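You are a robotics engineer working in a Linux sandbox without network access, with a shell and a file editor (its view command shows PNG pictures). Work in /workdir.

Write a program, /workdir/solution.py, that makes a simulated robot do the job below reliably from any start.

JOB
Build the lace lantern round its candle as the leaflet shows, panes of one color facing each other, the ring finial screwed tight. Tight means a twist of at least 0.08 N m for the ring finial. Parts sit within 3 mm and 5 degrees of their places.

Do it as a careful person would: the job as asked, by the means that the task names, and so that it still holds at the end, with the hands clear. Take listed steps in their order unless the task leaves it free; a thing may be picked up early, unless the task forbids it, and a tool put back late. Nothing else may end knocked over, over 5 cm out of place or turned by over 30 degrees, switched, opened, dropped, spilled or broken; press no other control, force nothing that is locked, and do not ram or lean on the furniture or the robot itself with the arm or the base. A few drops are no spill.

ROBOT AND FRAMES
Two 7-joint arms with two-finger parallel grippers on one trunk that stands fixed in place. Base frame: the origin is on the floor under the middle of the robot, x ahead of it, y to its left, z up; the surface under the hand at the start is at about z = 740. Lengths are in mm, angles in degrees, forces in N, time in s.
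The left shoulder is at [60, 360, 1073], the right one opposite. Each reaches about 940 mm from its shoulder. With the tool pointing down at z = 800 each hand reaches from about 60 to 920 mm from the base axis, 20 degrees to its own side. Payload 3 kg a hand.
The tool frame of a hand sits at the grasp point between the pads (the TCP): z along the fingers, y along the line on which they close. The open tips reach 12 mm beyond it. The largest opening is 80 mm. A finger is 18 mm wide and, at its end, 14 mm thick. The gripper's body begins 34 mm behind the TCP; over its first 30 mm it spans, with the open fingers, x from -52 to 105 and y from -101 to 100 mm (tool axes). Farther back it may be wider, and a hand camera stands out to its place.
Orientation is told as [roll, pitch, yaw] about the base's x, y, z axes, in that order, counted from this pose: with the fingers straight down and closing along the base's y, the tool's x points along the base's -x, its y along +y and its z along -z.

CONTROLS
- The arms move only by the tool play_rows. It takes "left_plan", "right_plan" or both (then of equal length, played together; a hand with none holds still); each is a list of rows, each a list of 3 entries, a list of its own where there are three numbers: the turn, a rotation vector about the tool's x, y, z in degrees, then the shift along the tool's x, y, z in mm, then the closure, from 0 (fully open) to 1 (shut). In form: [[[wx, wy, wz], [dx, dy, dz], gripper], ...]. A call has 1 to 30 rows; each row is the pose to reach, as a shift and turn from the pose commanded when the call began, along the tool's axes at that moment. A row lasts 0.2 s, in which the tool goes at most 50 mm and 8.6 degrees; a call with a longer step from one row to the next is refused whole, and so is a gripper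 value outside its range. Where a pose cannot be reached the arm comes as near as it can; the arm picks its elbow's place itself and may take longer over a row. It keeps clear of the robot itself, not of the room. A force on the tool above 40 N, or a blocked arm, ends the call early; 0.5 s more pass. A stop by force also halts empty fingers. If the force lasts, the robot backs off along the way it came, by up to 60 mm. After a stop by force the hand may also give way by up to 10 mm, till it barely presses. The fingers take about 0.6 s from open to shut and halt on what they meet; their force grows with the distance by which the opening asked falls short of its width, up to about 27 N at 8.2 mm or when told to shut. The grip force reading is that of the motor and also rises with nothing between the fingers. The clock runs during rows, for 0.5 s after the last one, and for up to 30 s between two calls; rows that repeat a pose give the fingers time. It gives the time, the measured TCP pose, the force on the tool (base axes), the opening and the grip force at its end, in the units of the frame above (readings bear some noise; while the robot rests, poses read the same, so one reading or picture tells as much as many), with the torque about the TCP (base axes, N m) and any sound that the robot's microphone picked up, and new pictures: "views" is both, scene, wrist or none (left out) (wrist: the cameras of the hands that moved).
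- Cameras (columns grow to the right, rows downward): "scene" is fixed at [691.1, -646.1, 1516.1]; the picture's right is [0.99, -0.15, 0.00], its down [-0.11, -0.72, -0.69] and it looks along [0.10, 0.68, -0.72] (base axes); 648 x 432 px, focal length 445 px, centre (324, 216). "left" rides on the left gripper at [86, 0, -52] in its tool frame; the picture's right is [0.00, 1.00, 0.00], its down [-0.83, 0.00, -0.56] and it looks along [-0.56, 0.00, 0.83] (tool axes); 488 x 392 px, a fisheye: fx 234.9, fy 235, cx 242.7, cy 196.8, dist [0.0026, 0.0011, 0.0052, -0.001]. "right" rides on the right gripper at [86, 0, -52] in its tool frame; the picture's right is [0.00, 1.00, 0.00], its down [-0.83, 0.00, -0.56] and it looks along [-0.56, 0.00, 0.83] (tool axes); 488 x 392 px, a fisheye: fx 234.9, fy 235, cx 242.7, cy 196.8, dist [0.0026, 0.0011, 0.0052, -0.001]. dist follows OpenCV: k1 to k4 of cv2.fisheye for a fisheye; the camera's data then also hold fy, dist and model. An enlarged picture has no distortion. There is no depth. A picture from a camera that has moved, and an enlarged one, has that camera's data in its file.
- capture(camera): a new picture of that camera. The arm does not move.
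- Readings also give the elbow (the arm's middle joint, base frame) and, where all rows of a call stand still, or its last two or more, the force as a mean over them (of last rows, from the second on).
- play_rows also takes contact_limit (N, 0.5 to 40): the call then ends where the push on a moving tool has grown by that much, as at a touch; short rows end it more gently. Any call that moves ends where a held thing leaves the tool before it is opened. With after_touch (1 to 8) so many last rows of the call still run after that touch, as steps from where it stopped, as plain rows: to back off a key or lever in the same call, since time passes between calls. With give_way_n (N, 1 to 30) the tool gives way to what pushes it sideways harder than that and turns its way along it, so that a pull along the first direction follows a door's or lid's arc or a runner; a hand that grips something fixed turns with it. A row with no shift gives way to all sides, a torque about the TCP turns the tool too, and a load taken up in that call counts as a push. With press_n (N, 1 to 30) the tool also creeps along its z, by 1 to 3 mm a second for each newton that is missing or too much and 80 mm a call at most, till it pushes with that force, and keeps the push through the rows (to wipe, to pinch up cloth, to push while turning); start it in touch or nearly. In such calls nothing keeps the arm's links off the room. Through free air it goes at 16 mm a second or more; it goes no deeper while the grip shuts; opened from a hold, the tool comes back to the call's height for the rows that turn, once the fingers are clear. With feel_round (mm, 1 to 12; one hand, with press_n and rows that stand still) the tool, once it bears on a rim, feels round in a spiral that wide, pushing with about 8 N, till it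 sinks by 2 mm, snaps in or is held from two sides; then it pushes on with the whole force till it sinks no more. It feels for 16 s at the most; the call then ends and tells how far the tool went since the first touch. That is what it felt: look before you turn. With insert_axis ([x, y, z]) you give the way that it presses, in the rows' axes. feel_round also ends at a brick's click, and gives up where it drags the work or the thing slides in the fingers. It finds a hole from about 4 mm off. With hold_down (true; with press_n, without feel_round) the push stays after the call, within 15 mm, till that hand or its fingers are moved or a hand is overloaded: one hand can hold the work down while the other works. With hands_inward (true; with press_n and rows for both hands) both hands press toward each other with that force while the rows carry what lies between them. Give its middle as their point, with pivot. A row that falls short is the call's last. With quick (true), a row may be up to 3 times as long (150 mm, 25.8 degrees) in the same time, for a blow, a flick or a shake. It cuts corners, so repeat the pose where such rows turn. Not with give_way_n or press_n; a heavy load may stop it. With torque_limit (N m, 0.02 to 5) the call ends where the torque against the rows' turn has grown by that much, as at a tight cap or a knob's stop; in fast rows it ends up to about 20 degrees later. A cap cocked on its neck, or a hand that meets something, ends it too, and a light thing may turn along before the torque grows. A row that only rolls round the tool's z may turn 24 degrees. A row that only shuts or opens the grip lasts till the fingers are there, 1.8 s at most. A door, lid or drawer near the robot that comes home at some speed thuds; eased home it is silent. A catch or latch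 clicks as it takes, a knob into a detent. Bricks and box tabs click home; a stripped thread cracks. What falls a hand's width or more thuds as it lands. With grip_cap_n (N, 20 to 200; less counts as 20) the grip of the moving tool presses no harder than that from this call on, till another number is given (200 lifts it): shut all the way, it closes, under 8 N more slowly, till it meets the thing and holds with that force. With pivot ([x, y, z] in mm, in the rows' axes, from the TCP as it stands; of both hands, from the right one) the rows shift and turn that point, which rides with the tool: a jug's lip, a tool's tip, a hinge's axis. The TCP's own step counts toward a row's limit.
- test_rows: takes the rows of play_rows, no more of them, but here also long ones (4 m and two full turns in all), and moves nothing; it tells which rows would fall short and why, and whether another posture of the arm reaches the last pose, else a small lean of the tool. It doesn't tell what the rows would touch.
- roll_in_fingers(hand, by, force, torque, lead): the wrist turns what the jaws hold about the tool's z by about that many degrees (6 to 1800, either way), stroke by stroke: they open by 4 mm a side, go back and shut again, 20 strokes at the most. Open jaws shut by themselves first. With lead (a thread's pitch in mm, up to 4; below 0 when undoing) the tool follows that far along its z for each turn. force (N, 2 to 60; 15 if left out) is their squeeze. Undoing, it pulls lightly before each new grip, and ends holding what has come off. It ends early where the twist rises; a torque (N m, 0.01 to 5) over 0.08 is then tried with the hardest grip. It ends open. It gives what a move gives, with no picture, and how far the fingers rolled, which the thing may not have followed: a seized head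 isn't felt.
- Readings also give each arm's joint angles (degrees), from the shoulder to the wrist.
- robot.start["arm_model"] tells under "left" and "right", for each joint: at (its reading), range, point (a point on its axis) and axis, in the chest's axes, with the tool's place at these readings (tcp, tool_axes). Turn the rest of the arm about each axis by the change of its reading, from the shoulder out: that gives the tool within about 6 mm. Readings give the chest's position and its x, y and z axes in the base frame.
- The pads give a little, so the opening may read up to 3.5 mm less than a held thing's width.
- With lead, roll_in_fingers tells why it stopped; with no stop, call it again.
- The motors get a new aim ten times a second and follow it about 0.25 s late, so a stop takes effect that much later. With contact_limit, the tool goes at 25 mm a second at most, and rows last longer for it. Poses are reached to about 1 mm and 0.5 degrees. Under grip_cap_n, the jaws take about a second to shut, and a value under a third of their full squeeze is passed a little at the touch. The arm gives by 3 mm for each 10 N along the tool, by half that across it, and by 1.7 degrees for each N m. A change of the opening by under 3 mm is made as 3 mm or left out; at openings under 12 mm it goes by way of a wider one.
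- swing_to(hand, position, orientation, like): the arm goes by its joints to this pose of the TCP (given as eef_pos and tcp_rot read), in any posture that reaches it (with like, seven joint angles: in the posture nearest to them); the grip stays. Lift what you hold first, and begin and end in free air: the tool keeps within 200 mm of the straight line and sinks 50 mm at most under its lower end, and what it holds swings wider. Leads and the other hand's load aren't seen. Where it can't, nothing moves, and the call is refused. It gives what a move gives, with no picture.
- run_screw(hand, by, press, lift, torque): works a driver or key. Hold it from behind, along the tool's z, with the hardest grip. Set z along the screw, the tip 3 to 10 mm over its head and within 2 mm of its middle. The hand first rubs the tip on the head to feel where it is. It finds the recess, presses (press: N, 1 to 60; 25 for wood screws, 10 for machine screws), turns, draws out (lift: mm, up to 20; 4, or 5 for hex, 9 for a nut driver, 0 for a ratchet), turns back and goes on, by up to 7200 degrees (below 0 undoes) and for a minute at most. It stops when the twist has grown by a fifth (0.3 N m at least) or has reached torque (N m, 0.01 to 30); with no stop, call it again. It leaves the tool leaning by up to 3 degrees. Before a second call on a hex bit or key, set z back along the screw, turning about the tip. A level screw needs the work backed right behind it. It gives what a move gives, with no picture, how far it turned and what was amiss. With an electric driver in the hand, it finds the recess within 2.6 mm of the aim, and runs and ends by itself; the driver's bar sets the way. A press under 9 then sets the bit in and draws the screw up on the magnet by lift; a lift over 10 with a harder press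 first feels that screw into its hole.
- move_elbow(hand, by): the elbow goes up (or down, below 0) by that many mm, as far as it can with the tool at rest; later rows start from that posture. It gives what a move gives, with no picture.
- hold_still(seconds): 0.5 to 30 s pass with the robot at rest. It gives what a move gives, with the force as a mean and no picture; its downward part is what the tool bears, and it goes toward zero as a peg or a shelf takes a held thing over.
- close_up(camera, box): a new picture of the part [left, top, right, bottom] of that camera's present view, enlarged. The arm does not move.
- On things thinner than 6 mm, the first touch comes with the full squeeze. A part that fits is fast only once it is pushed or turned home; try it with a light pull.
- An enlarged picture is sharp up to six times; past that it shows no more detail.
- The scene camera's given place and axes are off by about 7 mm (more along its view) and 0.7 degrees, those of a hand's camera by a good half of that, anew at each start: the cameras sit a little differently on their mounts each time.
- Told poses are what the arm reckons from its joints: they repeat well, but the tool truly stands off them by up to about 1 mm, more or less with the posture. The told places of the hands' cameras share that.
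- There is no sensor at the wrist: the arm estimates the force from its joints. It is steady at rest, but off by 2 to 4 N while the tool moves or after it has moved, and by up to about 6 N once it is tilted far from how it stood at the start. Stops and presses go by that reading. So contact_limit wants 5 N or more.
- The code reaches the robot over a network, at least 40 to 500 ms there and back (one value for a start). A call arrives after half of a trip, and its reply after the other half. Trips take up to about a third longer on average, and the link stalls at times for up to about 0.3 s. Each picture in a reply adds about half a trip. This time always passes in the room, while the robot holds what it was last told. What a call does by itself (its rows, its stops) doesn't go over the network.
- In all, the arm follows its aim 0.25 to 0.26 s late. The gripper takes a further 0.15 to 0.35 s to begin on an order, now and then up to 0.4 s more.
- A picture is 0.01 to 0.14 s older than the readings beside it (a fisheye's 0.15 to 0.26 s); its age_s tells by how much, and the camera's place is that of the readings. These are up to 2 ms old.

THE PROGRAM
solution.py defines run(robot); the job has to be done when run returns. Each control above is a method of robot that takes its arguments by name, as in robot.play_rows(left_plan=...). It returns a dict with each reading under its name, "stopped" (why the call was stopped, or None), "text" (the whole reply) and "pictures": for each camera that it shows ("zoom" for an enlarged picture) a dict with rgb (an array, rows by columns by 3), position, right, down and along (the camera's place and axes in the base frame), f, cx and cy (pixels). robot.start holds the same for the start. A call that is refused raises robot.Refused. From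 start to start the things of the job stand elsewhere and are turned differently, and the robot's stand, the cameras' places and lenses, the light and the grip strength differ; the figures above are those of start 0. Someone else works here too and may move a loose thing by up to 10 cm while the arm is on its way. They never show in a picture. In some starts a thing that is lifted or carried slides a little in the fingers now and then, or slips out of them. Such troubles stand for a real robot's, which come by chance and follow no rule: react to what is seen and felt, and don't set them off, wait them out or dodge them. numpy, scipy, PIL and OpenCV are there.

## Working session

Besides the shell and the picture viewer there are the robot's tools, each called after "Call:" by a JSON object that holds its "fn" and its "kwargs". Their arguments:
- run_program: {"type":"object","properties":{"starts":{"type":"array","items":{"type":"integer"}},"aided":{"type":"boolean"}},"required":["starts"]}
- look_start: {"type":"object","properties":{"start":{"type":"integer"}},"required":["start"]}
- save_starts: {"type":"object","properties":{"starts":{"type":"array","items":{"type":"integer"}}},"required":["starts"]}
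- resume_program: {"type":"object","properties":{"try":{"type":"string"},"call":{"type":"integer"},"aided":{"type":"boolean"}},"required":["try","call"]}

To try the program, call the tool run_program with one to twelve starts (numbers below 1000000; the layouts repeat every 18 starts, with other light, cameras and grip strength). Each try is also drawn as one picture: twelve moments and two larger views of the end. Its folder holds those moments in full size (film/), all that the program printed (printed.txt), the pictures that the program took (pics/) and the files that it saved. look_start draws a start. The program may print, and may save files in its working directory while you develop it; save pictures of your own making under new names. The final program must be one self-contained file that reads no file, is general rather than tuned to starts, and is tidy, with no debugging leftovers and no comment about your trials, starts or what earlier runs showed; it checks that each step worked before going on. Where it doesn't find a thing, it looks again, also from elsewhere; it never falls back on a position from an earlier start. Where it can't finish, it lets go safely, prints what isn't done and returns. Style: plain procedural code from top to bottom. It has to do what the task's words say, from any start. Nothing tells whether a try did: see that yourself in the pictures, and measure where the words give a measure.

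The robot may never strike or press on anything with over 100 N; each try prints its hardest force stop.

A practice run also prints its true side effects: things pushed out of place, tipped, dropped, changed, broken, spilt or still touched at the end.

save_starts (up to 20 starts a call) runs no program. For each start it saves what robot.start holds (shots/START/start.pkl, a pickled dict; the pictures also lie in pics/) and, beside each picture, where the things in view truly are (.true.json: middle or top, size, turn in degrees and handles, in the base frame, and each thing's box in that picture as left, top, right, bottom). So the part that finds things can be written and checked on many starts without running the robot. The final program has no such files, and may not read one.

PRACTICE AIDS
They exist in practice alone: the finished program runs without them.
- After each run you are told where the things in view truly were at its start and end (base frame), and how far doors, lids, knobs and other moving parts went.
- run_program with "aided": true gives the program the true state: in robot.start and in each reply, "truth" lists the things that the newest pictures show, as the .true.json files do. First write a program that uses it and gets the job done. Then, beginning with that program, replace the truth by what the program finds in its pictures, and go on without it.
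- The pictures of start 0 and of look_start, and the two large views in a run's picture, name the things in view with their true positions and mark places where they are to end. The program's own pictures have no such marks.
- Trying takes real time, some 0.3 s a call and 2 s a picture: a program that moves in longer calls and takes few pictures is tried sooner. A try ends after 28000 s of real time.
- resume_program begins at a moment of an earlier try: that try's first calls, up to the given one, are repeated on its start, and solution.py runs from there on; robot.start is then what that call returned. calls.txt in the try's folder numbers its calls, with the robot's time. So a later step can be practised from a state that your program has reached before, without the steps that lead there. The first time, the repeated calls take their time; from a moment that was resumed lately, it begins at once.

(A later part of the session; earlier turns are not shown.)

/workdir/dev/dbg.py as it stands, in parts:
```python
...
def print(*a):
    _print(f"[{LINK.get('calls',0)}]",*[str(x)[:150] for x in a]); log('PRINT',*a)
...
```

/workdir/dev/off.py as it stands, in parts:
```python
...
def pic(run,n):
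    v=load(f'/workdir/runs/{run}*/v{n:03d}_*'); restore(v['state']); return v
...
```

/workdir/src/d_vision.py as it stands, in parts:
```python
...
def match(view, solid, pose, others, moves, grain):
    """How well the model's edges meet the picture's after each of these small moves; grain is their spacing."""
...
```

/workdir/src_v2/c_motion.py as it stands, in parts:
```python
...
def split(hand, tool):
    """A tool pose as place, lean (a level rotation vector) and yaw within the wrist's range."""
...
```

```bash
cd /workdir; cat src/g_steps.py
```

```text
# ---------------------------------------------------------------- taking and setting down

def holds(hand):
    return GRIPPED[hand] - 3.5 < width(hand) < GRIPPED[hand] + 1.5


def check_held(hand):
    if not holds(hand):
        raise Trouble("the %s is no longer in the fingers" % HELD[hand][0])


def see_held(hand, views):
    """Measures how the held part sits in the fingers; tells whether it could be made out."""
    check_held(hand)
    (name, held), tool = HELD[hand], AT[hand]
    moves = nudges(tool, span(7.5, 1.5), [0], np.arange(-18, 26, 1.5), [0], span(20, 2), [0])
    pose, share = best_fit(views, shape(name), tool @ held, (3, 1, 3, 1, 4, 1.5), things(name), tool, moves)
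    if share > 0.3:
        HELD[hand] = name, inv(tool) @ pose
        note(hand, tool)
    return share > 0.3


def grip(name, choice):
    """Closes a hand on a part as planned, after two looks on the way; gives the hand."""
    if not choice:
        raise Trouble("no hand gets at the " + name)
    hand, grasp, size, opening, _ = choice
    TRIED.append((name, hand, grasp))
    stand_by(OTHER[hand])
    OPENING[hand], GRIPPED[hand], planned = opening, size, WORLD[name]
    for height, radius in ((50, 12), (27, 4)):
        travel(hand, raised(WORLD[name] @ grasp, height))
        sight(hand, name, WORLD[name], radius)
        if gap(planned, WORLD[name])[0] > 14:
            raise Trouble("the %s has moved" % name)
    tool = WORLD[name] @ grasp
    tool = raised(tool, max(0, TABLE + 2.7 - carry(tool, FINGER_POINTS)[:, 2].min()))
    go(hand, raised(tool, 25), speed=60)
    if feel(hand, tool, 25) > 3:
        raise Trouble("the fingers met something on their way to the " + name)
    jaws(hand, 0)
    if not holds(hand):
        jaws(hand, opening)
        raise Trouble("the fingers missed the " + name)
    HELD[hand], ROUTE[name] = (name, inv(squared(inv(WORLD[name]) @ AT[hand]))), [WORLD[name]]
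    return hand


def take(name, choice):
    hand = grip(name, choice)
    go(hand, raised(AT[hand], 22), speed=50)
    check_held(hand)
    return hand


def let_go(hand, wider=12, rise=45):
    jaws(hand, GRIPPED[hand] + wider)
    del HELD[hand]
    go(hand, in_reach(hand, raised(AT[hand], rise)), speed=100)


def set_down(hand, goal):
    name = HELD[hand][0]
    ROUTE[name].append(goal)
    travel(hand, raised(goal, 22) @ inv(HELD[hand][1]))
    see_held(hand, [photo(hand, corners(name, WORLD[name]), 16)])
    go(hand, raised(goal, 18) @ inv(HELD[hand][1]), speed=60)
    left = feel(hand, raised(goal, 0.3) @ inv(HELD[hand][1]), 14)
    check_held(hand)
    if left > 6:
        raise Trouble("the %s met something on its way down" % name)
    let_go(hand, 14)
    sight(hand, name, goal)


def goal_for(hand, goals):
    """The best of these poses for the part that a hand holds, or None."""
    name, held = HELD[hand]
    return best_goal(hand, name, inv(held), min(80, GRIPPED[hand] + 12), goals)[1]


def put_back(hand):
    """Sets the held part down where it came from, or else on a free spot."""
    name = HELD[hand][0]
    for goals in (ROUTE[name][:1], parking_places(name, [])):
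        goal = goal_for(hand, goals)
        if goal is not None:
            return set_down(hand, goal)
    raise Trouble("there is no place for the " + name)


def hand_over(giver):
    """Passes a part that was lying to the other hand, which takes it by its top; gives that hand."""
    taker, name = OTHER[giver], HELD[giver][0]
    offer, grasp, GRIPPED[taker], OPENING[taker] = meeting(giver)
    travel(giver, offer)
    for back, slide in ((80, 15), (28, 3)):
        go(taker, WORLD[name] @ grasp @ move(z=-back))
        check_held(giver)
        view = photo(taker, corners(name, WORLD[name]), 12 + slide)
        moves = nudges(AT[giver], span(min(slide, 6), 1.5), span(3, 1.5), span(slide, 1.5), [0],
                       span(min(3 * slide, 21), 3), [0])
        pose, share = best_fit([view], shape(name), WORLD[name], (2, 2, 2, 2, 3, 0.7),
                               [(finger_model(width(giver)), AT[giver])], AT[giver], moves)
        if share < 0.3:
            raise Trouble("the %s can't be made out in the other hand" % name)
        HELD[giver], WORLD[name] = (name, inv(AT[giver]) @ pose), pose
    go(taker, WORLD[name] @ grasp @ move(z=-25), speed=60)
    feel(taker, WORLD[name] @ grasp, 25)
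    jaws(taker, 0)
    if not holds(taker):
        raise Trouble("the %s was missed in passing it on" % name)
    del HELD[giver]
    HELD[taker] = name, inv(AT[taker]) @ WORLD[name]
    jaws(giver, GRIPPED[giver] + 16)
    go(giver, AT[giver] @ move(z=-70), speed=120)
    stand_by(giver)
    return taker


def plan_shift(name, places):
    for grasps, k in itertools.product((None, other_grasps(name)), range(0, len(places), 10)):
        choice = plan(name, [goal for place in places[k:k + 10] for goal in alike(name, place)], grasps)
        if choice:
            return choice
    return None


def shift(name, places):
    """Moves a part to the first of these places that a hand can bring it to; tells whether there was one."""
    choice = plan_shift(name, places)
    if choice:
        set_down(take(name, choice), choice[-1])
        TRIED.pop()
    return bool(choice)


def park(name, site, keep_off=()):
    """Moves a part to where it is out of the lantern's way and easy to take later; tells whether it could."""
    places = parking_places(name, [(MODELS["tower"], site), *keep_off])
    for limit in (2.5, 7):
        if shift(name, list(itertools.islice((place for place in places if handy(name, place, site, limit)), 40))):
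            return True
    return False


def unblock(name, site):
    """Moves away a neighbour that keeps the hands from a part; tells whether there was one."""
    grasps = usual_grasps(name) + other_grasps(name)
    for other in sorted(set(MOVABLE) & set(WORLD) - {name}, key=lambda other: gap(WORLD[other], WORLD[name])[0])[:3]:
        pose = WORLD.pop(other)
        choice = plan(name, None, grasps)
        WORLD[other] = pose
        if choice and park(other, site, [(HAND, WORLD[name] @ choice[1])]):
            return True
    return False


# ---------------------------------------------------------------- putting parts in their seats

FITS = {                               # seats on the plinth, what forms them, and above a seat: mouth and letting go
    "socket": ([move(z=6)], "plinth", 14, 0.7),
    "candle": ([move(z=10)], "socket", 26, 0.7),
    "post": ([move(x, y, 6) for x, y, _ in POCKETS], "plinth", 14, 0.5),
    "teal": ([quarter @ move(42, 0, 20) for quarter in QUARTERS], "post", 122, 31),
    "pink": ([quarter @ move(42, 0, 20) for quarter in QUARTERS], "post", 122, 31),
    "frame": ([move(z=130)], "post", 12, 0.5),
    "roof": ([move(z=139)], "frame", 9, 0.5),
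    "finial": ([move(z=190.7)], "roof", 9.5, 5)}


def free_seats(name):
    """The seats still open to a part; a pane goes opposite one of its own colour and beside the others."""
    seats = FITS[kind(name)][0]
    for other, taken in SEATED.items():
        if kind(name) == kind(other) == "post":
            seats = [seat for seat in seats if gap(seat, taken)[0] > 10]
        elif {kind(name), kind(other)} <= {"teal", "pink"}:
            apart = 84 if kind(name) == kind(other) else 59
            seats = [seat for seat in seats if abs(gap(seat, taken)[0] - apart) < 10]
    return seats


def join_lantern(name, seat):
    """From now on the part is looked for and kept clear of as a piece of the lantern."""
    SEATED[name] = seat
    del WORLD[name]
    top = [other for other in SEATED if other in ("plinth", "frame", "roof")][-1]
    MODELS["lantern"] = model([placed(seat, shape(other)["edges"]) for other, seat in SEATED.items()],
                              [carry(seat, solid) for other, seat in SEATED.items() for solid in shape(other)["solids"]],
                              period=360, colour=shape(top)["colour"], spots=carry(SEATED[top], shape(top)["spots"]))


def see_lantern(views, radius):
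    pose = move(*WORLD["lantern"][:2, 3], TABLE) @ spin(z=yaw_of(WORLD["lantern"]))
    moves = nudges(pose, span(radius, 1.5), span(radius, 1.5), [0], [0], [0], span(radius / 2, 1.5))
    pose, share = best_fit(views, shape("lantern"), pose, (3, 3, 0.7, 0.02, 0.02, 2), things("lantern"), pose, moves)
    if share < 0.35:
        raise Trouble("the lantern is not where it stood")
    WORLD["lantern"] = pose


def mates_of(name, seat):
    return [other for other in SEATED if kind(other) == FITS[kind(name)][1] and norm((SEATED[other] - seat)[:2, 3]) < 65]


def see_seat(views, name, seat):
    """Where a seat truly is, going by the tops of the parts that form it."""
    base, meant, seen = WORLD["lantern"], [], []
    for mate in mates_of(name, seat):
        others = things("lantern") + [(shape(other), base @ pose) for other, pose in SEATED.items() if other != mate]
        spread = (0.4, 0.4, 0.2, 0.5, 0.5, 1) if kind(mate) == "post" else (1, 1, 0.5, 0.1, 0.1, 1)
        pose = fit(views, shape(mate), base @ SEATED[mate], spread, others, reaches=(1.6, 1.0, 0.6, 0.6))[0]
        top = oblong(5, 5, shape(mate)["corners"][:, 2].max())
        meant.append(carry(base @ SEATED[mate], top))
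        seen.append(carry(pose, top))
    meant, seen = np.vstack(meant), np.vstack(seen)
    turn = np.angle(np.vdot((meant - meant.mean(0)) @ [1, 1j, 0], (seen - seen.mean(0)) @ [1, 1j, 0]), deg=True)
    return move(*seen.mean(0)) @ spin(z=turn) @ move(*-meant.mean(0)) @ base @ seat


def line_up(hand, name, seat):
    """Brings the held part right over the mouth of its seat, by pictures that show both; gives the seat's pose."""
    mouth = FITS[kind(name)][2]
    travel(hand, raised(WORLD["lantern"] @ seat, mouth + 26) @ inv(HELD[hand][1]))
    for k in range(5):
        mates = np.vstack([corners(mate, WORLD["lantern"] @ SEATED[mate]) for mate in mates_of(name, seat)])
        whole = np.r_[corners(name, WORLD[name]), mates if k else corners("lantern", WORLD["lantern"])]
        views = [photo(hand, whole)]
        if k and kind(name) == "post":
            views.append(photo(hand, carry(WORLD["lantern"] @ seat, block((-22, 22), (-22, 22), (14, 45)))))
        if not see_held(hand, views):
            raise Trouble("the %s can't be made out in the fingers" % name)
        see_lantern(views, 3 if k else 9)
        place = see_seat(views, name, seat)
        distance, angle = gap(WORLD[name], raised(place, mouth + 5))
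        go(hand, raised(place, mouth + 5) @ inv(HELD[hand][1]), speed=60)
        if distance < 1.2 and angle < 1:
            break
    return place


def feel_round(hand):
    """Lets the held part feel round on a rim under a light push; gives the level shift that came of it."""
    start = told(hand)
    play({hand: [AT[hand]] * 3}, press_n=8, feel_round=3, insert_axis=(-UP @ AT[hand][:3, :3]).tolist())
    note(hand, told(hand))
    return move(*(AT[hand] - start)[:2, 3])


def lifts_roof(hand):
    """Tries the finial with a light pull; once its thread has caught, the roof comes along."""
    low, roof = AT[hand], WORLD["lantern"] @ SEATED["roof"]
    go(hand, raised(low, 5), speed=20)
    view, others = photo(hand, corners("roof", roof), 10), things("lantern")
    heights = np.arange(-1, 6.1, 0.5)
    worth = match(view, shape("roof"), roof, screens(view, others), np.array([move(z=z) for z in heights]), 0.5)
    if heights[worth.argmax()] < 2.2:
        return False
    feel(hand, low, 9)
    return True


def insert(hand, name, seat):
    """Lowers the held part into its seat; where it lands on the rim, it is lined up anew and then feels its way."""
    _, _, mouth, release = FITS[kind(name)]
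    inside = max(release, mouth - 7)
    ROUTE[name] += [raised(WORLD["lantern"] @ seat, height) for height in (0, max(release, mouth - 5))]
    for k in range(4):
        tool = line_up(hand, name, seat) @ inv(HELD[hand][1])
        go(hand, raised(tool, mouth + 4), speed=60)
        entered = feel(hand, raised(tool, inside), 9) < 2
        check_held(hand)
        if k and not entered:
            tool = feel_round(hand) @ tool
            entered = (AT[hand] - tool)[2, 3] < mouth - 3.5
        if name == "finial":
            entered = entered or lifts_roof(hand)
        elif entered and (AT[hand] - tool)[2, 3] > release:
            entered = feel(hand, raised(tool, release), 20) < 3
        if entered:
            return
        go(hand, raised(tool, mouth + 10), speed=60)
    raise Trouble("the %s does not go into its seat" % name)


def see_seated(hand, name, seat):
    """Looks how a part that was let go sits in the lantern."""
    view = photo(hand, np.r_[corners("lantern", WORLD["lantern"]), corners(name, WORLD["lantern"] @ seat)])
    WORLD[name] = WORLD["lantern"] @ seat
    see_lantern([view], 3)
    place = WORLD["lantern"] @ seat
    WORLD[name], share = fit([view], shape(name), place, (1.5, 1.5, 1.5, 1, 1, 2), things(name), place)
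    if share < 0.35:
        raise Trouble("the %s is not seen in its seat" % name)


def seats_taken(name, slack=0.0):
    """The free seat that a part sits in, or at most slack above, as a list."""
    period, seats = shape(name)["period"] * (name != "finial"), []
    for seat in free_seats(name):
        off = inv(WORLD["lantern"] @ seat) @ WORLD[name]
        yaw = (yaw_of(off) + period / 2) % period - period / 2 if period else 0
        distance = norm(off[:3, 3] - UP * np.clip(off[2, 3], -2, slack))
        if distance < 2.5 + slack / 3 and max(lean_of(off), abs(yaw)) < 3.5 + slack / 2:
            seats.append(seat)
    return seats


def bring_to_seat(name):
    """Takes a part, unless it is held already, and lowers it into a free seat; gives the hand and the seat."""
    release = FITS[kind(name)][3]
    goals = [goal for seat in free_seats(name) for goal in alike(name, raised(WORLD["lantern"] @ seat, release))]
    hand, goal = next(iter(HELD), None), None
    if not hand:
        for _ in range(4):
            choice = plan(name, goals if upright(name) else None)
            if choice or not (park(name, WORLD["lantern"]) or unblock(name, WORLD["lantern"])):
                break
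        hand, goal = take(name, choice), choice[-1]
        if goal is None:
            hand = hand_over(hand)
    goal = goal_for(hand, goals) if goal is None else goal
    if goal is None:
        raise Trouble("the %s hand can't bring the %s to its seat" % (hand, name))
    seat = raised(inv(WORLD["lantern"]) @ goal, -release)
    insert(hand, name, seat)
    return hand, seat


def fit_part(name):
    if not seats_taken(name):
        hand, seat = bring_to_seat(name)
        let_go(hand)
        see_seated(hand, name, seat)
    if not seats_taken(name):
        raise Trouble("the %s does not sit in its place" % name)
    join_lantern(name, seats_taken(name)[0])


# ---------------------------------------------------------------- the finial

THREAD, PITCH = 6.0, 1.0
PLAY = 4.5                             # how far the roof turns before the plinth follows


def see_turned(hand):
    """Looks at the lantern under the hand; gives how far it has turned clockwise since it was last seen."""
    before = WORLD["lantern"]
    view = photo(hand, carry(before, drum(70, 90, 190)))
    moves = nudges(before, span(4, 2), span(4, 2), [0], [0], [0], np.arange(-70, 19, 2))
    pose, share = best_fit([view], shape("lantern"), before, (3, 3, 1, 0.3, 0.3, 2), things("lantern"), before, moves)
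    if share < 0.3:
        raise Trouble("the lantern can't be made out under the hand")
    WORLD["lantern"] = move(*pose[:2, 3], TABLE) @ spin(z=yaw_of(pose))
    return -yaw_of(inv(before) @ pose)


def turn_about(hand, axis, angle, sink=0.0):
    """Turns the hand clockwise about an upright axis, sinking evenly."""
    parts = np.linspace(0, 1, int(abs(angle) / 16) + 3)[1:]
    path = [axis @ move(z=-sink * s) @ spin(z=-angle * s) @ inv(axis) @ AT[hand] for s in parts]
    stopped = play({hand: path})
    if stopped and stopped != SHORT:
        raise Trouble("the turning hand was stopped: " + stopped)
    note(hand, path[-1])


def regrip(hand, axis):
    """Lets go of the ring, goes back half a turn and grips it again across its middle."""
    held = HELD[hand][1]
    slid = held[2, 3] - GRIPS["finial"][2][2] - 6
    jaws(hand, 48)
    HELD[hand] = "finial", move(z=-slid) @ held
    turn_about(hand, axis, -180, slid)
    jaws(hand, 0)
    if not holds(hand):
        raise Trouble("the finial's ring was missed")


def screw_tight(hand, free):
    """Screws the finial down till it drags the whole lantern round on the mat, which takes about 0.2 N m.

    The first free degrees go in long strokes.
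    """
    axis, turned, dragged = move(*WORLD["finial"][:3, 3]), 0.0, 0.0
    while dragged < PLAY + 8:
        if turned > 360 * (THREAD / PITCH + 3):
            raise Trouble("the finial does not get tight")
        if twist(hand, AT[hand]) < -85:
            regrip(hand, axis)
        angle = min(max(free - turned, 30), twist(hand, AT[hand]) + 100)
        turn_about(hand, axis, angle, PITCH * angle / 360)
        turned += angle
        dragged += see_turned(hand)
    turn_about(hand, axis, 10, 0.8)
    see_turned(hand)
    turn_about(hand, axis, -PLAY, -0.8)


def fit_finial(name):
    """Sets the finial on the roof's stud, unless it is there already, and screws it tight."""
    if seats_taken(name, THREAD):
        hand, free = grip(name, plan(name)), 0
    else:
        hand, free = bring_to_seat(name)[0], 360 * (THREAD / PITCH - 0.6)
    try:
        screw_tight(hand, free)
        yaw = yaw_of(inv(WORLD["lantern"]) @ WORLD[name]) - PLAY
    finally:
        let_go(hand, 38, 30)
    seat = FITS[name][0][0] @ spin(z=yaw)
    see_seated(hand, name, seat)
    if not seats_taken(name):
        raise Trouble("the finial is not down on the roof")
    join_lantern(name, seat)


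# ---------------------------------------------------------------- the job

def set_out_plinth(name):
    """Puts the plinth where both hands reach it, after clearing that spot."""
    site = lantern_sites()[0]
    for other in MOVABLE:
        if site_gap(other, WORLD[other], site) < (35 if other == "finial" else 8):
            park(other, site)
    if not shift(name, [site]):
        raise Trouble("no hand gets at the plinth")
    WORLD["lantern"] = WORLD[name]
    join_lantern(name, np.eye(4))


def keep_handy(name):
    """Moves a part that will be hard to get at once the lantern is tall."""
    if not handy(name, WORLD[name], WORLD["lantern"]):
        park(name, WORLD["lantern"])


def free_hands():
    """Backs the hands away from the work, the empty ones first, and forgets what they have lost."""
    for hand in sorted(HANDS, key=lambda hand: hand in HELD):
        note(hand, told(hand))
        if hand not in HELD and OPENING[hand] == 0:
            jaws(hand, width(hand) + 12)
        away = raised(AT[hand], 50) if hand in HELD else AT[hand] @ move(z=-50)
        if AT[hand][2, 3] < 1060:
            play({hand: way(hand, AT[hand], in_reach(hand, away), 60)})
        if hand in HELD and not holds(hand):
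            name = HELD.pop(hand)[0]
            WORLD[name] = ROUTE[name][0]


def recover(keep):
    """After a mishap: looks where everything is now, and sets a held part down.

    The part named keep stays in the hand, provided it is held by its top.
    """
    free_hands()
    held = [name for name, _ in HELD.values()]
    find([name for name in sorted(WORLD, key="lantern".__ne__) if "colour" in shape(name) and name not in held])
    for hand, (name, pose) in list(HELD.items()):
        stand_by(OTHER[hand])
        if name != keep or pose[2, 2] > -0.8:
            put_back(hand)


def attempt(step, name):
    """Does a step of the job; after a mishap it puts things straight and tries again."""
    for k in range(8):
        try:
            if k:
                recover(name if step in (fit_part, fit_finial) and k % 3 else None)
            return step(name)
        except Trouble as trouble:
            print("Setback with the %s: %s." % (name, trouble))
    raise Trouble("no way on with the " + name)


def lower_and_release(hand):
    """Lowers the held part right where it is, till it rests on something."""
    name = HELD[hand][0]
    feel(hand, raised(AT[hand], TABLE - corners(name, WORLD[name])[:, 2].min()))
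    let_go(hand)


def withdraw():
    """Sets down what is still held and takes the hands clear, as far as that goes."""
    for hand in sorted(HANDS, key=lambda hand: hand in HELD):
        for step in (put_back, lower_and_release, stand_by):
            try:
                if hand in HELD or step is stand_by:
                    step(hand)
            except Trouble as trouble:
                print("In clearing the %s hand: %s." % (hand, trouble))


STEPS = [(set_out_plinth, "plinth"), (keep_handy, "finial"), (fit_part, "socket"), (fit_part, "candle"),
         (keep_handy, "roof"), (keep_handy, "frame"), *[(fit_part, "post %d" % k) for k in range(4)],
         (fit_part, "teal 0"), (fit_part, "pink 0"), (fit_part, "teal 1"), (fit_part, "pink 1"),
         (fit_part, "frame"), (fit_part, "roof"), (fit_finial, "finial")]


def run(robot):
    wake(robot)
    try:
        survey()
        for step, name in STEPS:
            attempt(step, name)
        print("The lantern is built and its finial is tight.")
    except Trouble as trouble:
        undone = [name for step, name in STEPS if step is not keep_handy and name not in SEATED]
        print("Stopped: %s. Not fitted: %s." % (trouble, ", ".join(undone)))
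        free_hands()
    withdraw()
```

```bash
cd /workdir; ls dev runs; cat dev/dbg.py dev/x1.py dev/off.py dev/ed.py; cat dev/t4.py; cat dev/mock.py; nproc; free -g
```

```text
dev:
base0.py
col.py
dbg.py
ed.py
eye0.pkl
eyes.pkl
lay.py
lay2.py
m1.py
m2.py
m3.py
m4.py
meas.py
mock.py
mont.py
odd.py
off.py
opt.py
py
shape.py
t1.py
t2.py
t3.py
t4.py
t5.py
t6.py
t7.py
x1.py
xlib.py

runs:
002_start0
003_start0
004_start0
005_start0
006_start0
006_start13
007_start18
007_start19
007_start20
007_start21
007_start22
007_start23
007_start24
007_start25
007_start26
007_start27
007_start28
007_start29
008_start0
009_start0
010_start0
011_start0
012_start0
013_start0
014_start0
015_start0
016_start0
017_start0
018_start30
018_start31
018_start32
018_start33
018_start34
018_start35
019_start0
020_start0
021_start0
022_start0
023_start0
024_start0
025_start0
026_start0
027_start0
028_start1
028_start11
028_start13
028_start14
028_start2
028_start5
029_start1
029_start11
029_start13
029_start14
030_start1
031_start14
033_start37
033_start39
033_start40
033_start42
033_start43
033_start44
033_start45
033_start46
033_start47
033_start48
033_start51
033_start53
034_start48
035_start37
037_start54
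037_start55
037_start56
037_start57
037_start58
037_start59
037_start60
037_start61
037_start62
037_start63


# ---- development hooks
import pickle as _pk, time as _tm, sys as _sys
np.set_printoptions(precision=2,suppress=True,linewidth=200)
_N=[0]; _T0=_tm.time(); _LOG=open('log.txt','w')
def log(*a):
    _print(f"[{LINK.get('calls',0)} {LINK.get('t',0):.0f}s]",*a,file=_LOG,flush=True)
def six(p): return np.r_[p[:3,3],turn_of(p)].round(1)
def state():
    return dict(WORLD=dict(WORLD),HELD=dict(HELD),SEATED=dict(SEATED),EYE=dict(EYE),TINT=dict(TINT),MAT=dict(MAT),OPENING=dict(OPENING),BIAS=dict(BIAS),GRIPPED=dict(GRIPPED),ROUTE={k:list(v) for k,v in ROUTE.items()},leaflet=MODELS.get('leaflet'))
_photo=photo
def photo(hand,points,margin=4.0,tag=None):
    before=AT[hand]
    v=_photo(hand,points,margin); _N[0]+=1; v['n']=_N[0]
    tag=tag or _sys._getframe(1).f_code.co_name
    if tag=='inspect': tag=_sys._getframe(2).f_code.co_name
    d=inv(before)@AT[hand]
    _pk.dump(dict(v,image=v['image'].astype('uint8'),eye=EYE[hand],truth=LINK.get('truth'),cmd=before,state=state(),call=LINK['calls']),open(f'v{_N[0]:03d}_{tag}.pkl','wb'))
    log(' photo',_N[0],tag,hand[0],'f',round(v['f']),'track',six(d))
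    return v
_call=call
def call(control,**a):
    r=_call(control,**a); LINK['calls']=LINK.get('calls',0)+1
    if r.get('truth'): LINK['truth']=r['truth']
    if 't' in r: LINK['t']=r['t']
    LINK['text']=r['text']
    heard=[l for l in r['text'].split('\n') if 'heard' in l or 'sound' in l]
    if r.get('stopped') or heard: log('  STOP',control,r.get('stopped'),heard,[LINK[h+'_contact_force'] for h in HANDS])
    return r
_KEY={'candle':'votive','frame':'crown','post':'grooved','teal':'teal lace','pink':'pink lace','lantern':'plinth','postrack':'post stand','panerack':'pane stand'}
def true(name):
    return [t for t in LINK.get('truth') or [] if _KEY.get(kind(name),kind(name)) in t['name']]
def err(name,pose):
    T=true(name)
    if not T: return ''
    own={'lantern':'plinth','postrack':'poststand','panerack':'panestand'}.get(name,name)
    c=corners(own,pose); c=(c.min(0)+c.max(0))/2
    t=min(T,key=lambda t:norm(c-t['centre'])); return f"err {(c-t['centre']).round(1)} yaw {(yaw_of(pose)-t['yaw']+45)%90-45:.1f} tilt {lean_of(pose):.1f}/{t['tilt']}"
def _wrap(fn,after,before=None):
    f=globals()[fn]
    def g(*a,**k):
        if before: before(*a,**k)
        try: r=f(*a,**k)
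        except Trouble as e:
            log('  TROUBLE in',fn,e); raise
        if after: after(r,*a,**k)
        return r
    globals()[fn]=g
_SH=[0]
_wrap('fit',lambda r,*a,**k:_SH.__setitem__(0,round(r[1],2)))
_wrap('refine',lambda r,v,n,p,rad:log('  refine',n,'share',_SH[0],'sure',round(r[1],2),'moved',np.round(gap(p,r[0]),1),err(n,r[0])))
_wrap('calibrate',lambda r,h,tilt=None:log('calibrate',h,r,tilt,np.r_[(inv(MOUNT)@EYE[h])[:3,3],turn_of(inv(MOUNT)@EYE[h])]))
_H=[None]
_wrap('see_held',lambda r,h,v:log('  held',HELD[h][0],_SH[0],'change',six(HELD[h][1]@inv(_H[0])),err(HELD[h][0],WORLD[HELD[h][0]])),lambda h,v:_H.__setitem__(0,HELD[h][1]))
_wrap('see_lantern',lambda r,v,rad:log('  lantern',_SH[0],WORLD['lantern'][:3,3],round(yaw_of(WORLD['lantern']),1),err('lantern',WORLD['lantern'])))
_wrap('see_seat',lambda r,v,n,s:log('  seat',_SH[0],six(inv(WORLD['lantern']@s)@r),'part off',six(inv(r)@WORLD[n])))
_wrap('feel',lambda r,h,g,*a,**k:log('  feel left',round(r,1),'F',LINK[h+'_contact_force']))
_wrap('jaws',lambda r,h,o:log('  jaws',h,o,'->',r))
_wrap('see_seated',lambda r,h,n,s:log('  seated',_SH[0],six(inv(WORLD['lantern']@s)@WORLD[n]),err(n,WORLD[n])))
def _save(tag):
    _pk.dump(state(),open(f"s{LINK.get('calls',0):04d}_{tag.replace(' ','')}.pkl",'wb')); log('=====',tag,'real',round(_tm.time()-_T0))
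_wrap('attempt',None,lambda s,n:s is not keep_handy and _save(n))
_wrap('recover',lambda r,k:_save('recovered'),lambda k:(log('RECOVER',k),_save('mishap')))
_wrap('feel_round',lambda r,h:log('  FEELROUND',six(r),[l for l in LINK['text'].split('\n') if 'felt' in l or 'sank' in l][:1]))
_wrap('park',None,lambda n,*a:log('== park',n))
_wrap('take',lambda r,n,c:log('  took',n,r,'lean',round(lean_of(AT[r]@DOWN)),'spare',round(spare(r,AT[r]))))
_wrap('go',None); _wrap('withdraw',lambda r:_save('end'))
def resume(robot,path):
    st=dict(robot.start); st['pictures']={h:robot.capture(camera=h)['pictures'][h] for h in HANDS}
    class Rb: pass
    rb=Rb(); rb.start=st; wake(rb); LINK['robot']=robot
    import glob
    f=glob.glob(f'/workdir/runs/{path}*')[0]; st=_pk.load(open(f,'rb'))
    st=st.get('state',st)
    for k in ('WORLD','HELD','SEATED','EYE','TINT','MAT','OPENING','BIAS'): globals()[k].clear(); globals()[k].update(st[k])
    GRIPPED.update(st.get('GRIPPED',{})); ROUTE.update(st.get('ROUTE',{}))
    if st['leaflet']: MODELS['leaflet']=st['leaflet']
    if SEATED:
        n=list(SEATED)[-1]; WORLD[n]=0; join_lantern(n,SEATED[n])
    call('capture',camera='scene')
_wrap('hand_over',lambda r,g:_save('handed'),lambda g:log('== hand over',g))
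_wrap('best_fit',lambda r,v,so,p,*a:(_SH.__setitem__(0,round(r[1],2)), _sys._getframe(2).f_code.co_name=='hand_over' and log('  seen',_SH[0],six(inv(p)@r[0]))))
_wrap('see_turned',lambda r,h:log('  turned',np.round(r,1),_SH[0],'twist',round(twist(h,AT[h])),[(t['centre'],t['yaw'],t['tilt']) for n in ('finial','roof','plinth') for t in true(n)],'F',LINK[h+'_contact_force']))
_print=print
def print(*a):
    _print(f"[{LINK.get('calls',0)}]",*[str(x)[:150] for x in a]); log('PRINT',*a)
def go_on(robot,path,first,mishap=False):
    resume(robot,path)
    for h in HANDS: note(h,AT[h])
    try:
        k=[n for s,n in STEPS if s is not keep_handy or n==first]
        rest=STEPS[[i for i,(s,n) in enumerate(STEPS) if n==first and s is not keep_handy][0]:]
        if mishap: recover(first)
        for s,n in rest: attempt(s,n)
        print('built')
    except Trouble as e: print('Stopped',e); free_hands()
    withdraw()
_call2=call
def call(control,**a):
    r=_call2(control,**a)
    for h in HANDS:
        j=r.get(h+'_joint angles')
        if j is not None and abs(j[0])>95 and abs(j[0]-LINK.get('j'+h,0))>8: log('  JOINTS',h,j)
        if j is not None: LINK['j'+h]=j[0]
    if control=='play_rows' and 'out of reach' in r['text']: log('  SHORT',[l[:200] for l in r['text'].split('\n') if 'out of reach' in l])
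    return r
def run(robot):
    wake(robot)
    survey()
    rng=np.random.default_rng(int(WORLD['plinth'][0,3]*1000))
    _save('surveyed')
    for name in ('post %d'%rng.integers(4), ['teal','pink'][rng.integers(2)]+' %d'%rng.integers(2), ['candle','socket'][rng.integers(2)]):
        try:
            c=plan(name)
            if not c: _print('no plan',name); continue
            h=take(name,c); old=ROUTE[name][0]
            up=rng.uniform(15,70); a=rng.uniform(0,6.3); d=rng.uniform(2,7)
            go(h,move(d*np.cos(a),d*np.sin(a),up)@AT[h])
            OPENING[h]=min(80,GRIPPED[h]+14)
            play({h:[AT[h],AT[h],raised(AT[h],4)]+way(h,raised(AT[h],4),at_height(h,AT[h],1040))})
            del HELD[h]; WORLD[name]=old
            _save('dropped '+name)
            T=[]
            for places in LOOKOUTS: wide_views(places); T+=true(name)
            call('capture',camera='scene'); T+=true(name); call('capture',camera='left'); T+=true(name)
            known=[corners(n,p).mean(0) for n,p in WORLD.items() if n!=name and kind(n)==kind(name)]
            t=max(T,key=lambda t:min([norm(k-t['centre']) for k in known]+[999]))
            m=np.array(t['centre']); _print(name,'from',corners(name,old).mean(0).round(),'up',round(up),t['centre'],t['tilt'],t['yaw'])
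            h='left' if m[1]>-60 else 'right'; stand_by(OTHER[h])
            for dx,dy in ((-20,110),(-150,-110),(-60,0)):
                go(h,in_reach(h,join([m[0]+dx+86,m[1]+dy,990,0,0,0,0])))
                photo(h,m+block((-85,85),(-85,85),(-40,40)),tag='close')
            if t['tilt']>20 or norm(corners(name,old).mean(0)-m)>15:
                del WORLD[name]; MODELS['junk'+kind(name)]=bulk(block((-25,25),(-25,25),(-9,9))); WORLD['junk'+kind(name)]=move(*m)
        except Trouble as e: _print(name,e); free_hands()
import sys,pickle,glob,time
sys.path.insert(0,'/workdir/dev')
for _f in sorted(glob.glob('/workdir/src/*.py')): exec(compile(open(_f).read(),_f,'exec'))
from mont import mont
np.set_printoptions(precision=2,suppress=True,linewidth=200)
EYE.update(left=MOUNT,right=MOUNT)
def load(f):
    v=pickle.load(open(glob.glob(f)[0],'rb'))
    if 'pic' in v:
        p=v['pic']; return dict(image=p['rgb'].astype('f4'),f=p['f'],hand='right',tool=camera_pose(p)@inv(MOUNT),centre=np.array([p['cx'],p['cy']])-.5,width=80)
    v['image']=v['image'].astype('f4'); return v
def draw(v,items,k=1.5,text=None):
    im=cv2.resize(v['image'][:,:,::-1].astype('uint8'),None,fx=k,fy=k,interpolation=cv2.INTER_CUBIC)
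    for solid,pose,others in items:
        r=sightings(v,solid,pose,others,.6)
        e=(r[:,:3]*r[:,3:6]).sum(1)-r[:,6]
        for u,ok in zip(project(v,r[:,:3]),(r[:,8]>0)&(abs(e)<2.5*r[:,7])):
            cv2.circle(im,tuple((((u+.5)*k-.5)*16).astype(int)),14,(0,255,0) if ok else (0,0,255),-1,cv2.LINE_AA,4)
    if text: cv2.putText(im,text,(4,14),0,.5,(0,255,255),1)
    return im
def tpose(t): return move(t['centre'][0],t['centre'][1],t['foot_top_z'][0])@spin(z=t['yaw'])
def show(p): return np.r_[p[:3,3],turn_of(p)]
def replay(views):
    global photo
    L=list(views)
    def photo(hand,*a,**k):
        v=L.pop(0); AT[hand]=v['tool']; return v
def restore(st):
    for k in ('WORLD','HELD','SEATED','EYE','TINT','MAT','OPENING','BIAS'): globals()[k].clear(); globals()[k].update(st[k])
    GRIPPED.update(st.get('GRIPPED',{})); ROUTE.update(st.get('ROUTE',{}))
    if st['leaflet']: MODELS['leaflet']=st['leaflet']
    if SEATED:
        n=list(SEATED)[-1]; WORLD[n]=0; join_lantern(n,SEATED[n])
def pic(run,n):
    v=load(f'/workdir/runs/{run}*/v{n:03d}_*'); restore(v['state']); return v
def maskim(v,k=1):
    im=np.zeros(v['image'].shape,'u1')
    for n,c in (('mat',(120,60,30)),('white',(255,255,255)),('brown',(30,70,140)),('gold',(0,160,200)),('yellow',(0,255,255)),('teal',(200,200,0)),('pink',(180,80,255))): im[colours(v)[n]]=c
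    return cv2.resize(im,None,fx=k,fy=k,interpolation=0)
def sub(f,a,b,n=1):
    f='/workdir/src/'+[x for x in __import__('os').listdir('/workdir/src') if x.startswith(f)][0]
    s=open(f).read(); assert a in s,(f,a); open(f,'w').write(s.replace(a,b) if n==0 else s.replace(a,b,n))
def cut(f,a,b,new):
    """replace from the start of a up to the start of b"""
    f='/workdir/src/'+[x for x in __import__('os').listdir('/workdir/src') if x.startswith(f)][0]
    s=open(f).read(); i=s.index(a); j=s.index(b,i+1) if b else len(s); open(f,'w').write(s[:i]+new+s[j:])
exec(open('/workdir/dev/off.py').read()); exec(open('/workdir/dev/lay2.py').read())
o=[]
def take(name,p):
    if not p: raise Trouble('NONE '+name)
    h,g,size,op,goal=p; t=WORLD[name]@g; GRIPPED[h]=size; TRIED.append((name,h,g)); ROUTE[name]=[WORLD[name]]
    name[:2] in ('te','pi','po') or o.append(f"{name[:2]}:{h[0]}{lean_of(t@DOWN):.0f}/{min(spare(h,t),spare(h,goal@g) if goal is not None else 999):.0f}")
    HELD[h]=name,inv(g); AT[h]=t; return h
def stand_by(h): pass
def nop(*a,**k): return True
travel=see_held=photo=go=feel=survey=see_seated=screw_tight=nop
def insert(h,n,seat): WORLD[n]=WORLD['lantern']@seat
def set_down(h,goal): WORLD[HELD.pop(h)[0]]=goal
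def let_go(h,*a): HELD.pop(h)
_park=park
def park(name,*a):
    o.append('PARK'); r=_park(name,*a); o.append(str(WORLD[name][:2,3].round()) if r else 'no'); return r
def hand_over(g):
    n=HELD[g][0]; m=meeting(g); HELD.pop(g); HELD[OTHER[g]]=n,inv(m[1]); GRIPPED[OTHER[g]]=m[2]; return OTHER[g]
for s in map(int,sys.argv[1:]):
    world(s); t=time.time(); SEATED.clear(); o.clear(); TRIED.clear(); HELD.clear()
    try:
        for st,n in STEPS: st(n)
        o.append('OK')
    except Trouble as e: o.append(str(e))
    site=WORLD.get('lantern',np.eye(4))
    print(s,site[:2,3],round(yaw_of(site)),' '.join(o),round(time.time()-t,1))
# control-flow smoke test of solution.py with a kinematic robot and stubbed vision
import sys,os,pickle,glob,time,random
import numpy as np
os.makedirs('/tmp/mock',exist_ok=True); os.chdir('/tmp/mock')
lay={}; exec(open('/workdir/dev/off.py').read(),lay); exec(open('/workdir/dev/lay2.py').read(),lay)
G={'__name__':'sol'}; exec(compile(open('/workdir/solution.py').read(),'solution.py','exec'),G)
g=type('g',(),{'__getattr__':lambda s,k:G[k]})()
start=pickle.load(open(glob.glob('/workdir/shots/0/start.pkl')[0],'rb'))
P=float(os.environ.get('P',0.0))
class Robot:
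    class Refused(Exception): pass
    def __init__(s):
        s.start=start; s.T={h:g.camera_pose(start['pictures'][h])@g.inv(g.MOUNT) for h in g.HANDS}; s.w={h:80. for h in g.HANDS}; s.n=0; s.lost=set()
    def reply(s,stopped=None):
        r={'stopped':stopped,'text':'','t':s.n,'pictures':{}}; s.n+=1
        for h in g.HANDS:
            r[h+'_eef_pos']=(s.T[h][:3,3]-g.BIAS[h]).tolist(); r[h+'_tcp_rot']=g.Rotation.from_matrix((s.T[h]@g.inv(g.DOWN))[:3,:3]).as_euler('xyz',degrees=True).tolist()
            r[h+'_gripper_width']=s.w[h]; r[h+'_contact_force']=[0,0,0]; r[h+'_joint angles']=[130 if random.random()<P/3 else 0]*7
        r['truth']=[dict(name=n,centre=[700,0,750],tilt=90,yaw=0) for n in ('grooved','teal lace','pink lace','votive','socket','finial','roof','plinth')]
        return r
    def play_rows(s,left_plan=None,right_plan=None,**o):
        stopped=None
        for h,p in (('left',left_plan),('right',right_plan)):
            if not p: continue
            assert len(p)<=30; prev=np.eye(4)
            for w,d,c in p:
                q=g.pose_of(d,w); st=g.inv(prev)@q; a=g.turn_of(st); prev=q
                if np.linalg.norm(st[:3,3])>50 or (np.linalg.norm(a)>8.6 and not (np.linalg.norm(a[:2])<.5 and abs(a[2])<24)) or not 0<=c<=1: print('REFUSED',a,st[:3,3]); raise s.Refused('step')
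            if random.random()<P/10: prev=g.pose_of(*p[len(p)//2][1::-1]); stopped='force'
            if 'feel_round' in o: prev=g.pose_of(np.array(o['insert_axis'])*12)
            elif 'contact_limit' in o and random.random()<P*3: prev=g.pose_of(*p[len(p)//3][1::-1]); stopped='touch'
            s.T[h]=s.T[h]@prev
            if c<1: s.w[h]=80*(1-c); s.lost.discard(h)
            else:
                if random.random()<P/2 and h not in s.lost: s.lost.add(h); stopped='the held thing left the tool'
                s.w[h]=0. if h in s.lost else g.GRIPPED[h]-.5
        return s.reply(stopped)
    def capture(s,camera): return s.reply()
    def swing_to(s,hand,position,orientation,like): s.T[hand]=g.move(*position)@g.DOWN; return s.reply()
    def close_up(s,camera,box):
        assert np.isfinite(box).all() and box[2]>box[0] and box[3]>box[1]
        r=s.reply(); c=s.T[camera]@g.MOUNT
        r['pictures']['zoom']=dict(rgb=np.zeros((40,40,3),'u1'),f=300,cx=20,cy=20,position=c[:3,3],right=c[:3,0],down=c[:3,1],along=c[:3,2]); return r
def luck(): return 0.1 if random.random()<P/2 else 0.9
def fit(views,solid,pose,*a,**k): return pose,luck()
def best_fit(views,solid,pose,*a):
    if sys._getframe(1).f_code.co_name=='see_turned' or sys._getframe(2).f_code.co_name=='see_turned':
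        if g.WORLD['finial'][2,3]<931.5: pose=pose@g.spin(z=-15)
    return pose,luck()
def survey():
    lay['world'](S); G['WORLD'].update(lay['WORLD']); G['MAT'].update(lay['MAT']); G['MODELS']['leaflet']=lay['MODELS'].get('leaflet')
    for h in g.HANDS: g.stand_by(OTHER[h]) if 0 else None; g.level(h); g.stand_by(h)
G.update(fit=fit,best_fit=best_fit,likeness=lambda *a:1.0,candidates=lambda v,n,w:[],survey=survey,calibrate=lambda *a:True)
for S in map(int,sys.argv[1:]):
    random.seed(S+int(os.environ.get('SEED',0))); t=time.time(); r=Robot(); print('== layout',S); G['run'](r); print(r.n,'calls',round(time.time()-t),'s')
2
               total        used        free      shared  buff/cache   available
Mem:               3           0           3           0           0           3
Swap:              0           0           0
```

```bash
cd /workdir; cp -r src src_v3; for d in runs/037_*; do echo $d; cat $d/printed.txt | head -8 | cut -c1-200; done; ls runs/037_start54
```

```text
runs/037_start54
post 2 from [744. 254. 813.] up 28 [688.0, 212.0, 770.0] 92 -47.0
pink 1 from [ 765. -338.  798.] up 59 [738.0, -326.0, 808.0] 29 -104.0
candle from [789. 137. 771.] up 35 [789.0, 134.0, 764.0] 0 160.0
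runs/037_start55
post 1 from [656. 150. 812.] up 69 [673.0, 143.0, 819.0] 17 -111.0
teal 1 from [ 794. -408.  799.] up 15 [792.0, -407.0, 799.0] 5 -77.0
candle from [900. 195. 771.] up 47 [905.0, 198.0, 764.0] 0 59.0
runs/037_start56
post 1 from [671. 215. 813.] up 51 [634.0, 138.0, 749.0] 90 -159.0
pink 1 from [ 863. -405.  799.] up 44 [866.0, -403.0, 799.0] 1 -85.0
candle from [809. 134. 771.] up 37 [804.0, 134.0, 764.0] 0 -31.0
runs/037_start57
post 1 from [640. 142. 813.] up 43 [662.0, 85.0, 770.0] 92 115.0
teal 0 from [ 742. -450.  798.] up 42 [688.0, -487.0, 753.0] 101 -53.0
candle from [792. 133. 771.] up 50 [784.0, 130.0, 764.0] 0 36.0
runs/037_start58
post 1 from [649. 186. 813.] up 33 [645.0, 246.0, 764.0] 103 95.0
pink 1 from [ 857. -403.  798.] up 44 [834.0, -407.0, 805.0] 35 -82.0
socket from [ 876. -279.  755.] up 25 [876.0, -281.0, 755.0] 0 177.0
runs/037_start59
post 3 from [749. 352. 813.] up 41 [810.0, 361.0, 763.0] 102 -84.0
pink 0 from [ 906. -304.  798.] up 62 [879.0, -300.0, 808.0] 29 -111.0
no plan socket
runs/037_start60
post 3 from [581. 221. 813.] up 15 [537.0, 267.0, 762.0] 100 -152.0
pink 0 from [ 894. -351.  799.] up 38 [893.0, -350.0, 799.0] 5 -104.0
candle from [780. 257. 771.] up 67 [782.0, 256.0, 764.0] 0 168.0
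runs/037_start61
post 0 from [731. 261. 813.] up 67 [758.0, 318.0, 763.0] 102 66.0
pink 0 from [ 844. -329.  800.] up 28 [840.0, -326.0, 806.0] 14 -80.0
socket from [ 822. -156.  757.] up 19 [822.0, -159.0, 755.0] 0 -50.0
runs/037_start62
post 0 from [576. 293. 813.] up 22 [597.0, 233.0, 770.0] 92 108.0
pink 1 from [ 706. -314.  799.] up 69 [711.0, -315.0, 799.0] 4 -79.0
socket from [ 813. -152.  755.] up 28 [810.0, -158.0, 755.0] 0 -50.0
runs/037_start63
post 2 from [705. 226. 812.] up 30 [752.0, 189.0, 763.0] 103 140.0
pink 1 from [ 742. -421.  799.] up 57 [742.0, -421.0, 778.0] 72 -79.0
socket from [ 883. -281.  755.] up 26 [877.0, -282.0, 755.0] 0 131.0
calls.txt
film
film.png
log.txt
pics
printed.txt
s0027_surveyed.pkl
s0038_droppedpost2.pkl
s0073_droppedpink1.pkl
s0108_droppedcandle.pkl
solution.py
v001_calibrate.pkl
v002_calibrate.pkl
v003_calibrate.pkl
v004_calibrate.pkl
v005_wide_views.pkl
v006_wide_views.pkl
v007_weigh.pkl
v008_weigh.pkl
v009_weigh.pkl
v010_weigh.pkl
v011_weigh.pkl
v012_weigh.pkl
v013_weigh.pkl
v014_weigh.pkl
v015_level.pkl
v016_calibrate.pkl
v017_calibrate.pkl
v018_level.pkl
v019_calibrate.pkl
v020_calibrate.pkl
v021_sight.pkl
v022_sight.pkl
v023_wide_views.pkl
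v024_wide_views.pkl
v025_wide_views.pkl
v026_wide_views.pkl
v027_wide_views.pkl
v028_wide_views.pkl
v029_close.pkl
v030_close.pkl
v031_close.pkl
v032_sight.pkl
v033_sight.pkl
v034_wide_views.pkl
v035_wide_views.pkl
v036_wide_views.pkl
v037_wide_views.pkl
v038_wide_views.pkl
v039_wide_views.pkl
v040_close.pkl
v041_close.pkl
v042_close.pkl
v043_sight.pkl
v044_sight.pkl
v045_wide_views.pkl
v046_wide_views.pkl
v047_wide_views.pkl
v048_wide_views.pkl
v049_wide_views.pkl
v050_wide_views.pkl
v051_close.pkl
v052_close.pkl
v053_close.pkl
```

```bash
cd /workdir; cat dev/mont.py; cat > dev/drops.py <<'E'
from off import *
import re,os
def cases(pat='037_*'):
    out=[]
    for d in sorted(glob.glob('/workdir/runs/'+pat)):
        T={}
        for l in open(d+'/printed.txt'):
            m=re.match(r'(.*) from .* up \d+ (\[.*\]) (\S+) (\S+)',l)
            if m: T[m[1].replace(' ','')]=(m[1],np.array(eval(m[2])),float(m[3]),float(m[4]))
        S=sorted(glob.glob(d+'/s*_dropped*')); C=sorted(glob.glob(d+'/v*_close.pkl'))
        for k,s in enumerate(S):
            n=int(os.path.basename(C[3*k])[1:4]); key=s.split('dropped')[1][:-4]
            out.append(dict(run=os.path.basename(d),name=T[key][0],centre=T[key][1],tilt=T[key][2],yaw=T[key][3],state=s,wide=list(range(n-6,n)),close=[n,n+1,n+2]))
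    return out
def views(c,which):
    V=[pic(c['run'],n) for n in c[which]]
    return V
E
cat > /tmp/x.py <<'E'
from drops import *
C=[c for c in cases() if c['name'][:2]=='po']
ims=[]
for c in C[:6]:
    for v in views(c,'close'): ims.append(cv2.resize(v['image'][:,:,::-1].astype('u1'),(420,360)))
cv2.imwrite('/tmp/a.png',np.vstack([np.hstack(ims[i:i+3]) for i in range(0,12,3)]))
print(v['image'].shape,v['f'])
E
dev/py /tmp/x.py
```

```text
import sys,pickle,cv2,numpy as np
def mont(ims,cols,out,scale=1):
    h=max(i.shape[0] for i in ims); w=max(i.shape[1] for i in ims)
    rows=(len(ims)+cols-1)//cols
    M=np.zeros((rows*h,cols*w,3),np.uint8)
    for k,i in enumerate(ims): M[k//cols*h:k//cols*h+i.shape[0],k%cols*w:k%cols*w+i.shape[1]]=i
    if scale!=1: M=cv2.resize(M,None,fx=scale,fy=scale,interpolation=cv2.INTER_AREA)
    cv2.imwrite(out,M)
if __name__=='__main__':
    cols=int(sys.argv[1]); ims=[]
    for f in sys.argv[2:]:
        if f.endswith('pkl'):
            d=pickle.load(open(f,'rb')); im=(d['pic']['rgb'] if 'pic' in d else d['image'])[:,:,::-1].copy()
        else: im=cv2.imread(f)
        cv2.putText(im,'/'.join(f.split('/')[-2:])[:-4],(4,14),0,.45,(0,255,255),1); ims.append(im)
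    mont(ims,cols,'/workdir/pics/m.png',min(1,1600/(cols*ims[0].shape[1])))
(488, 488, 3) 513.3
```

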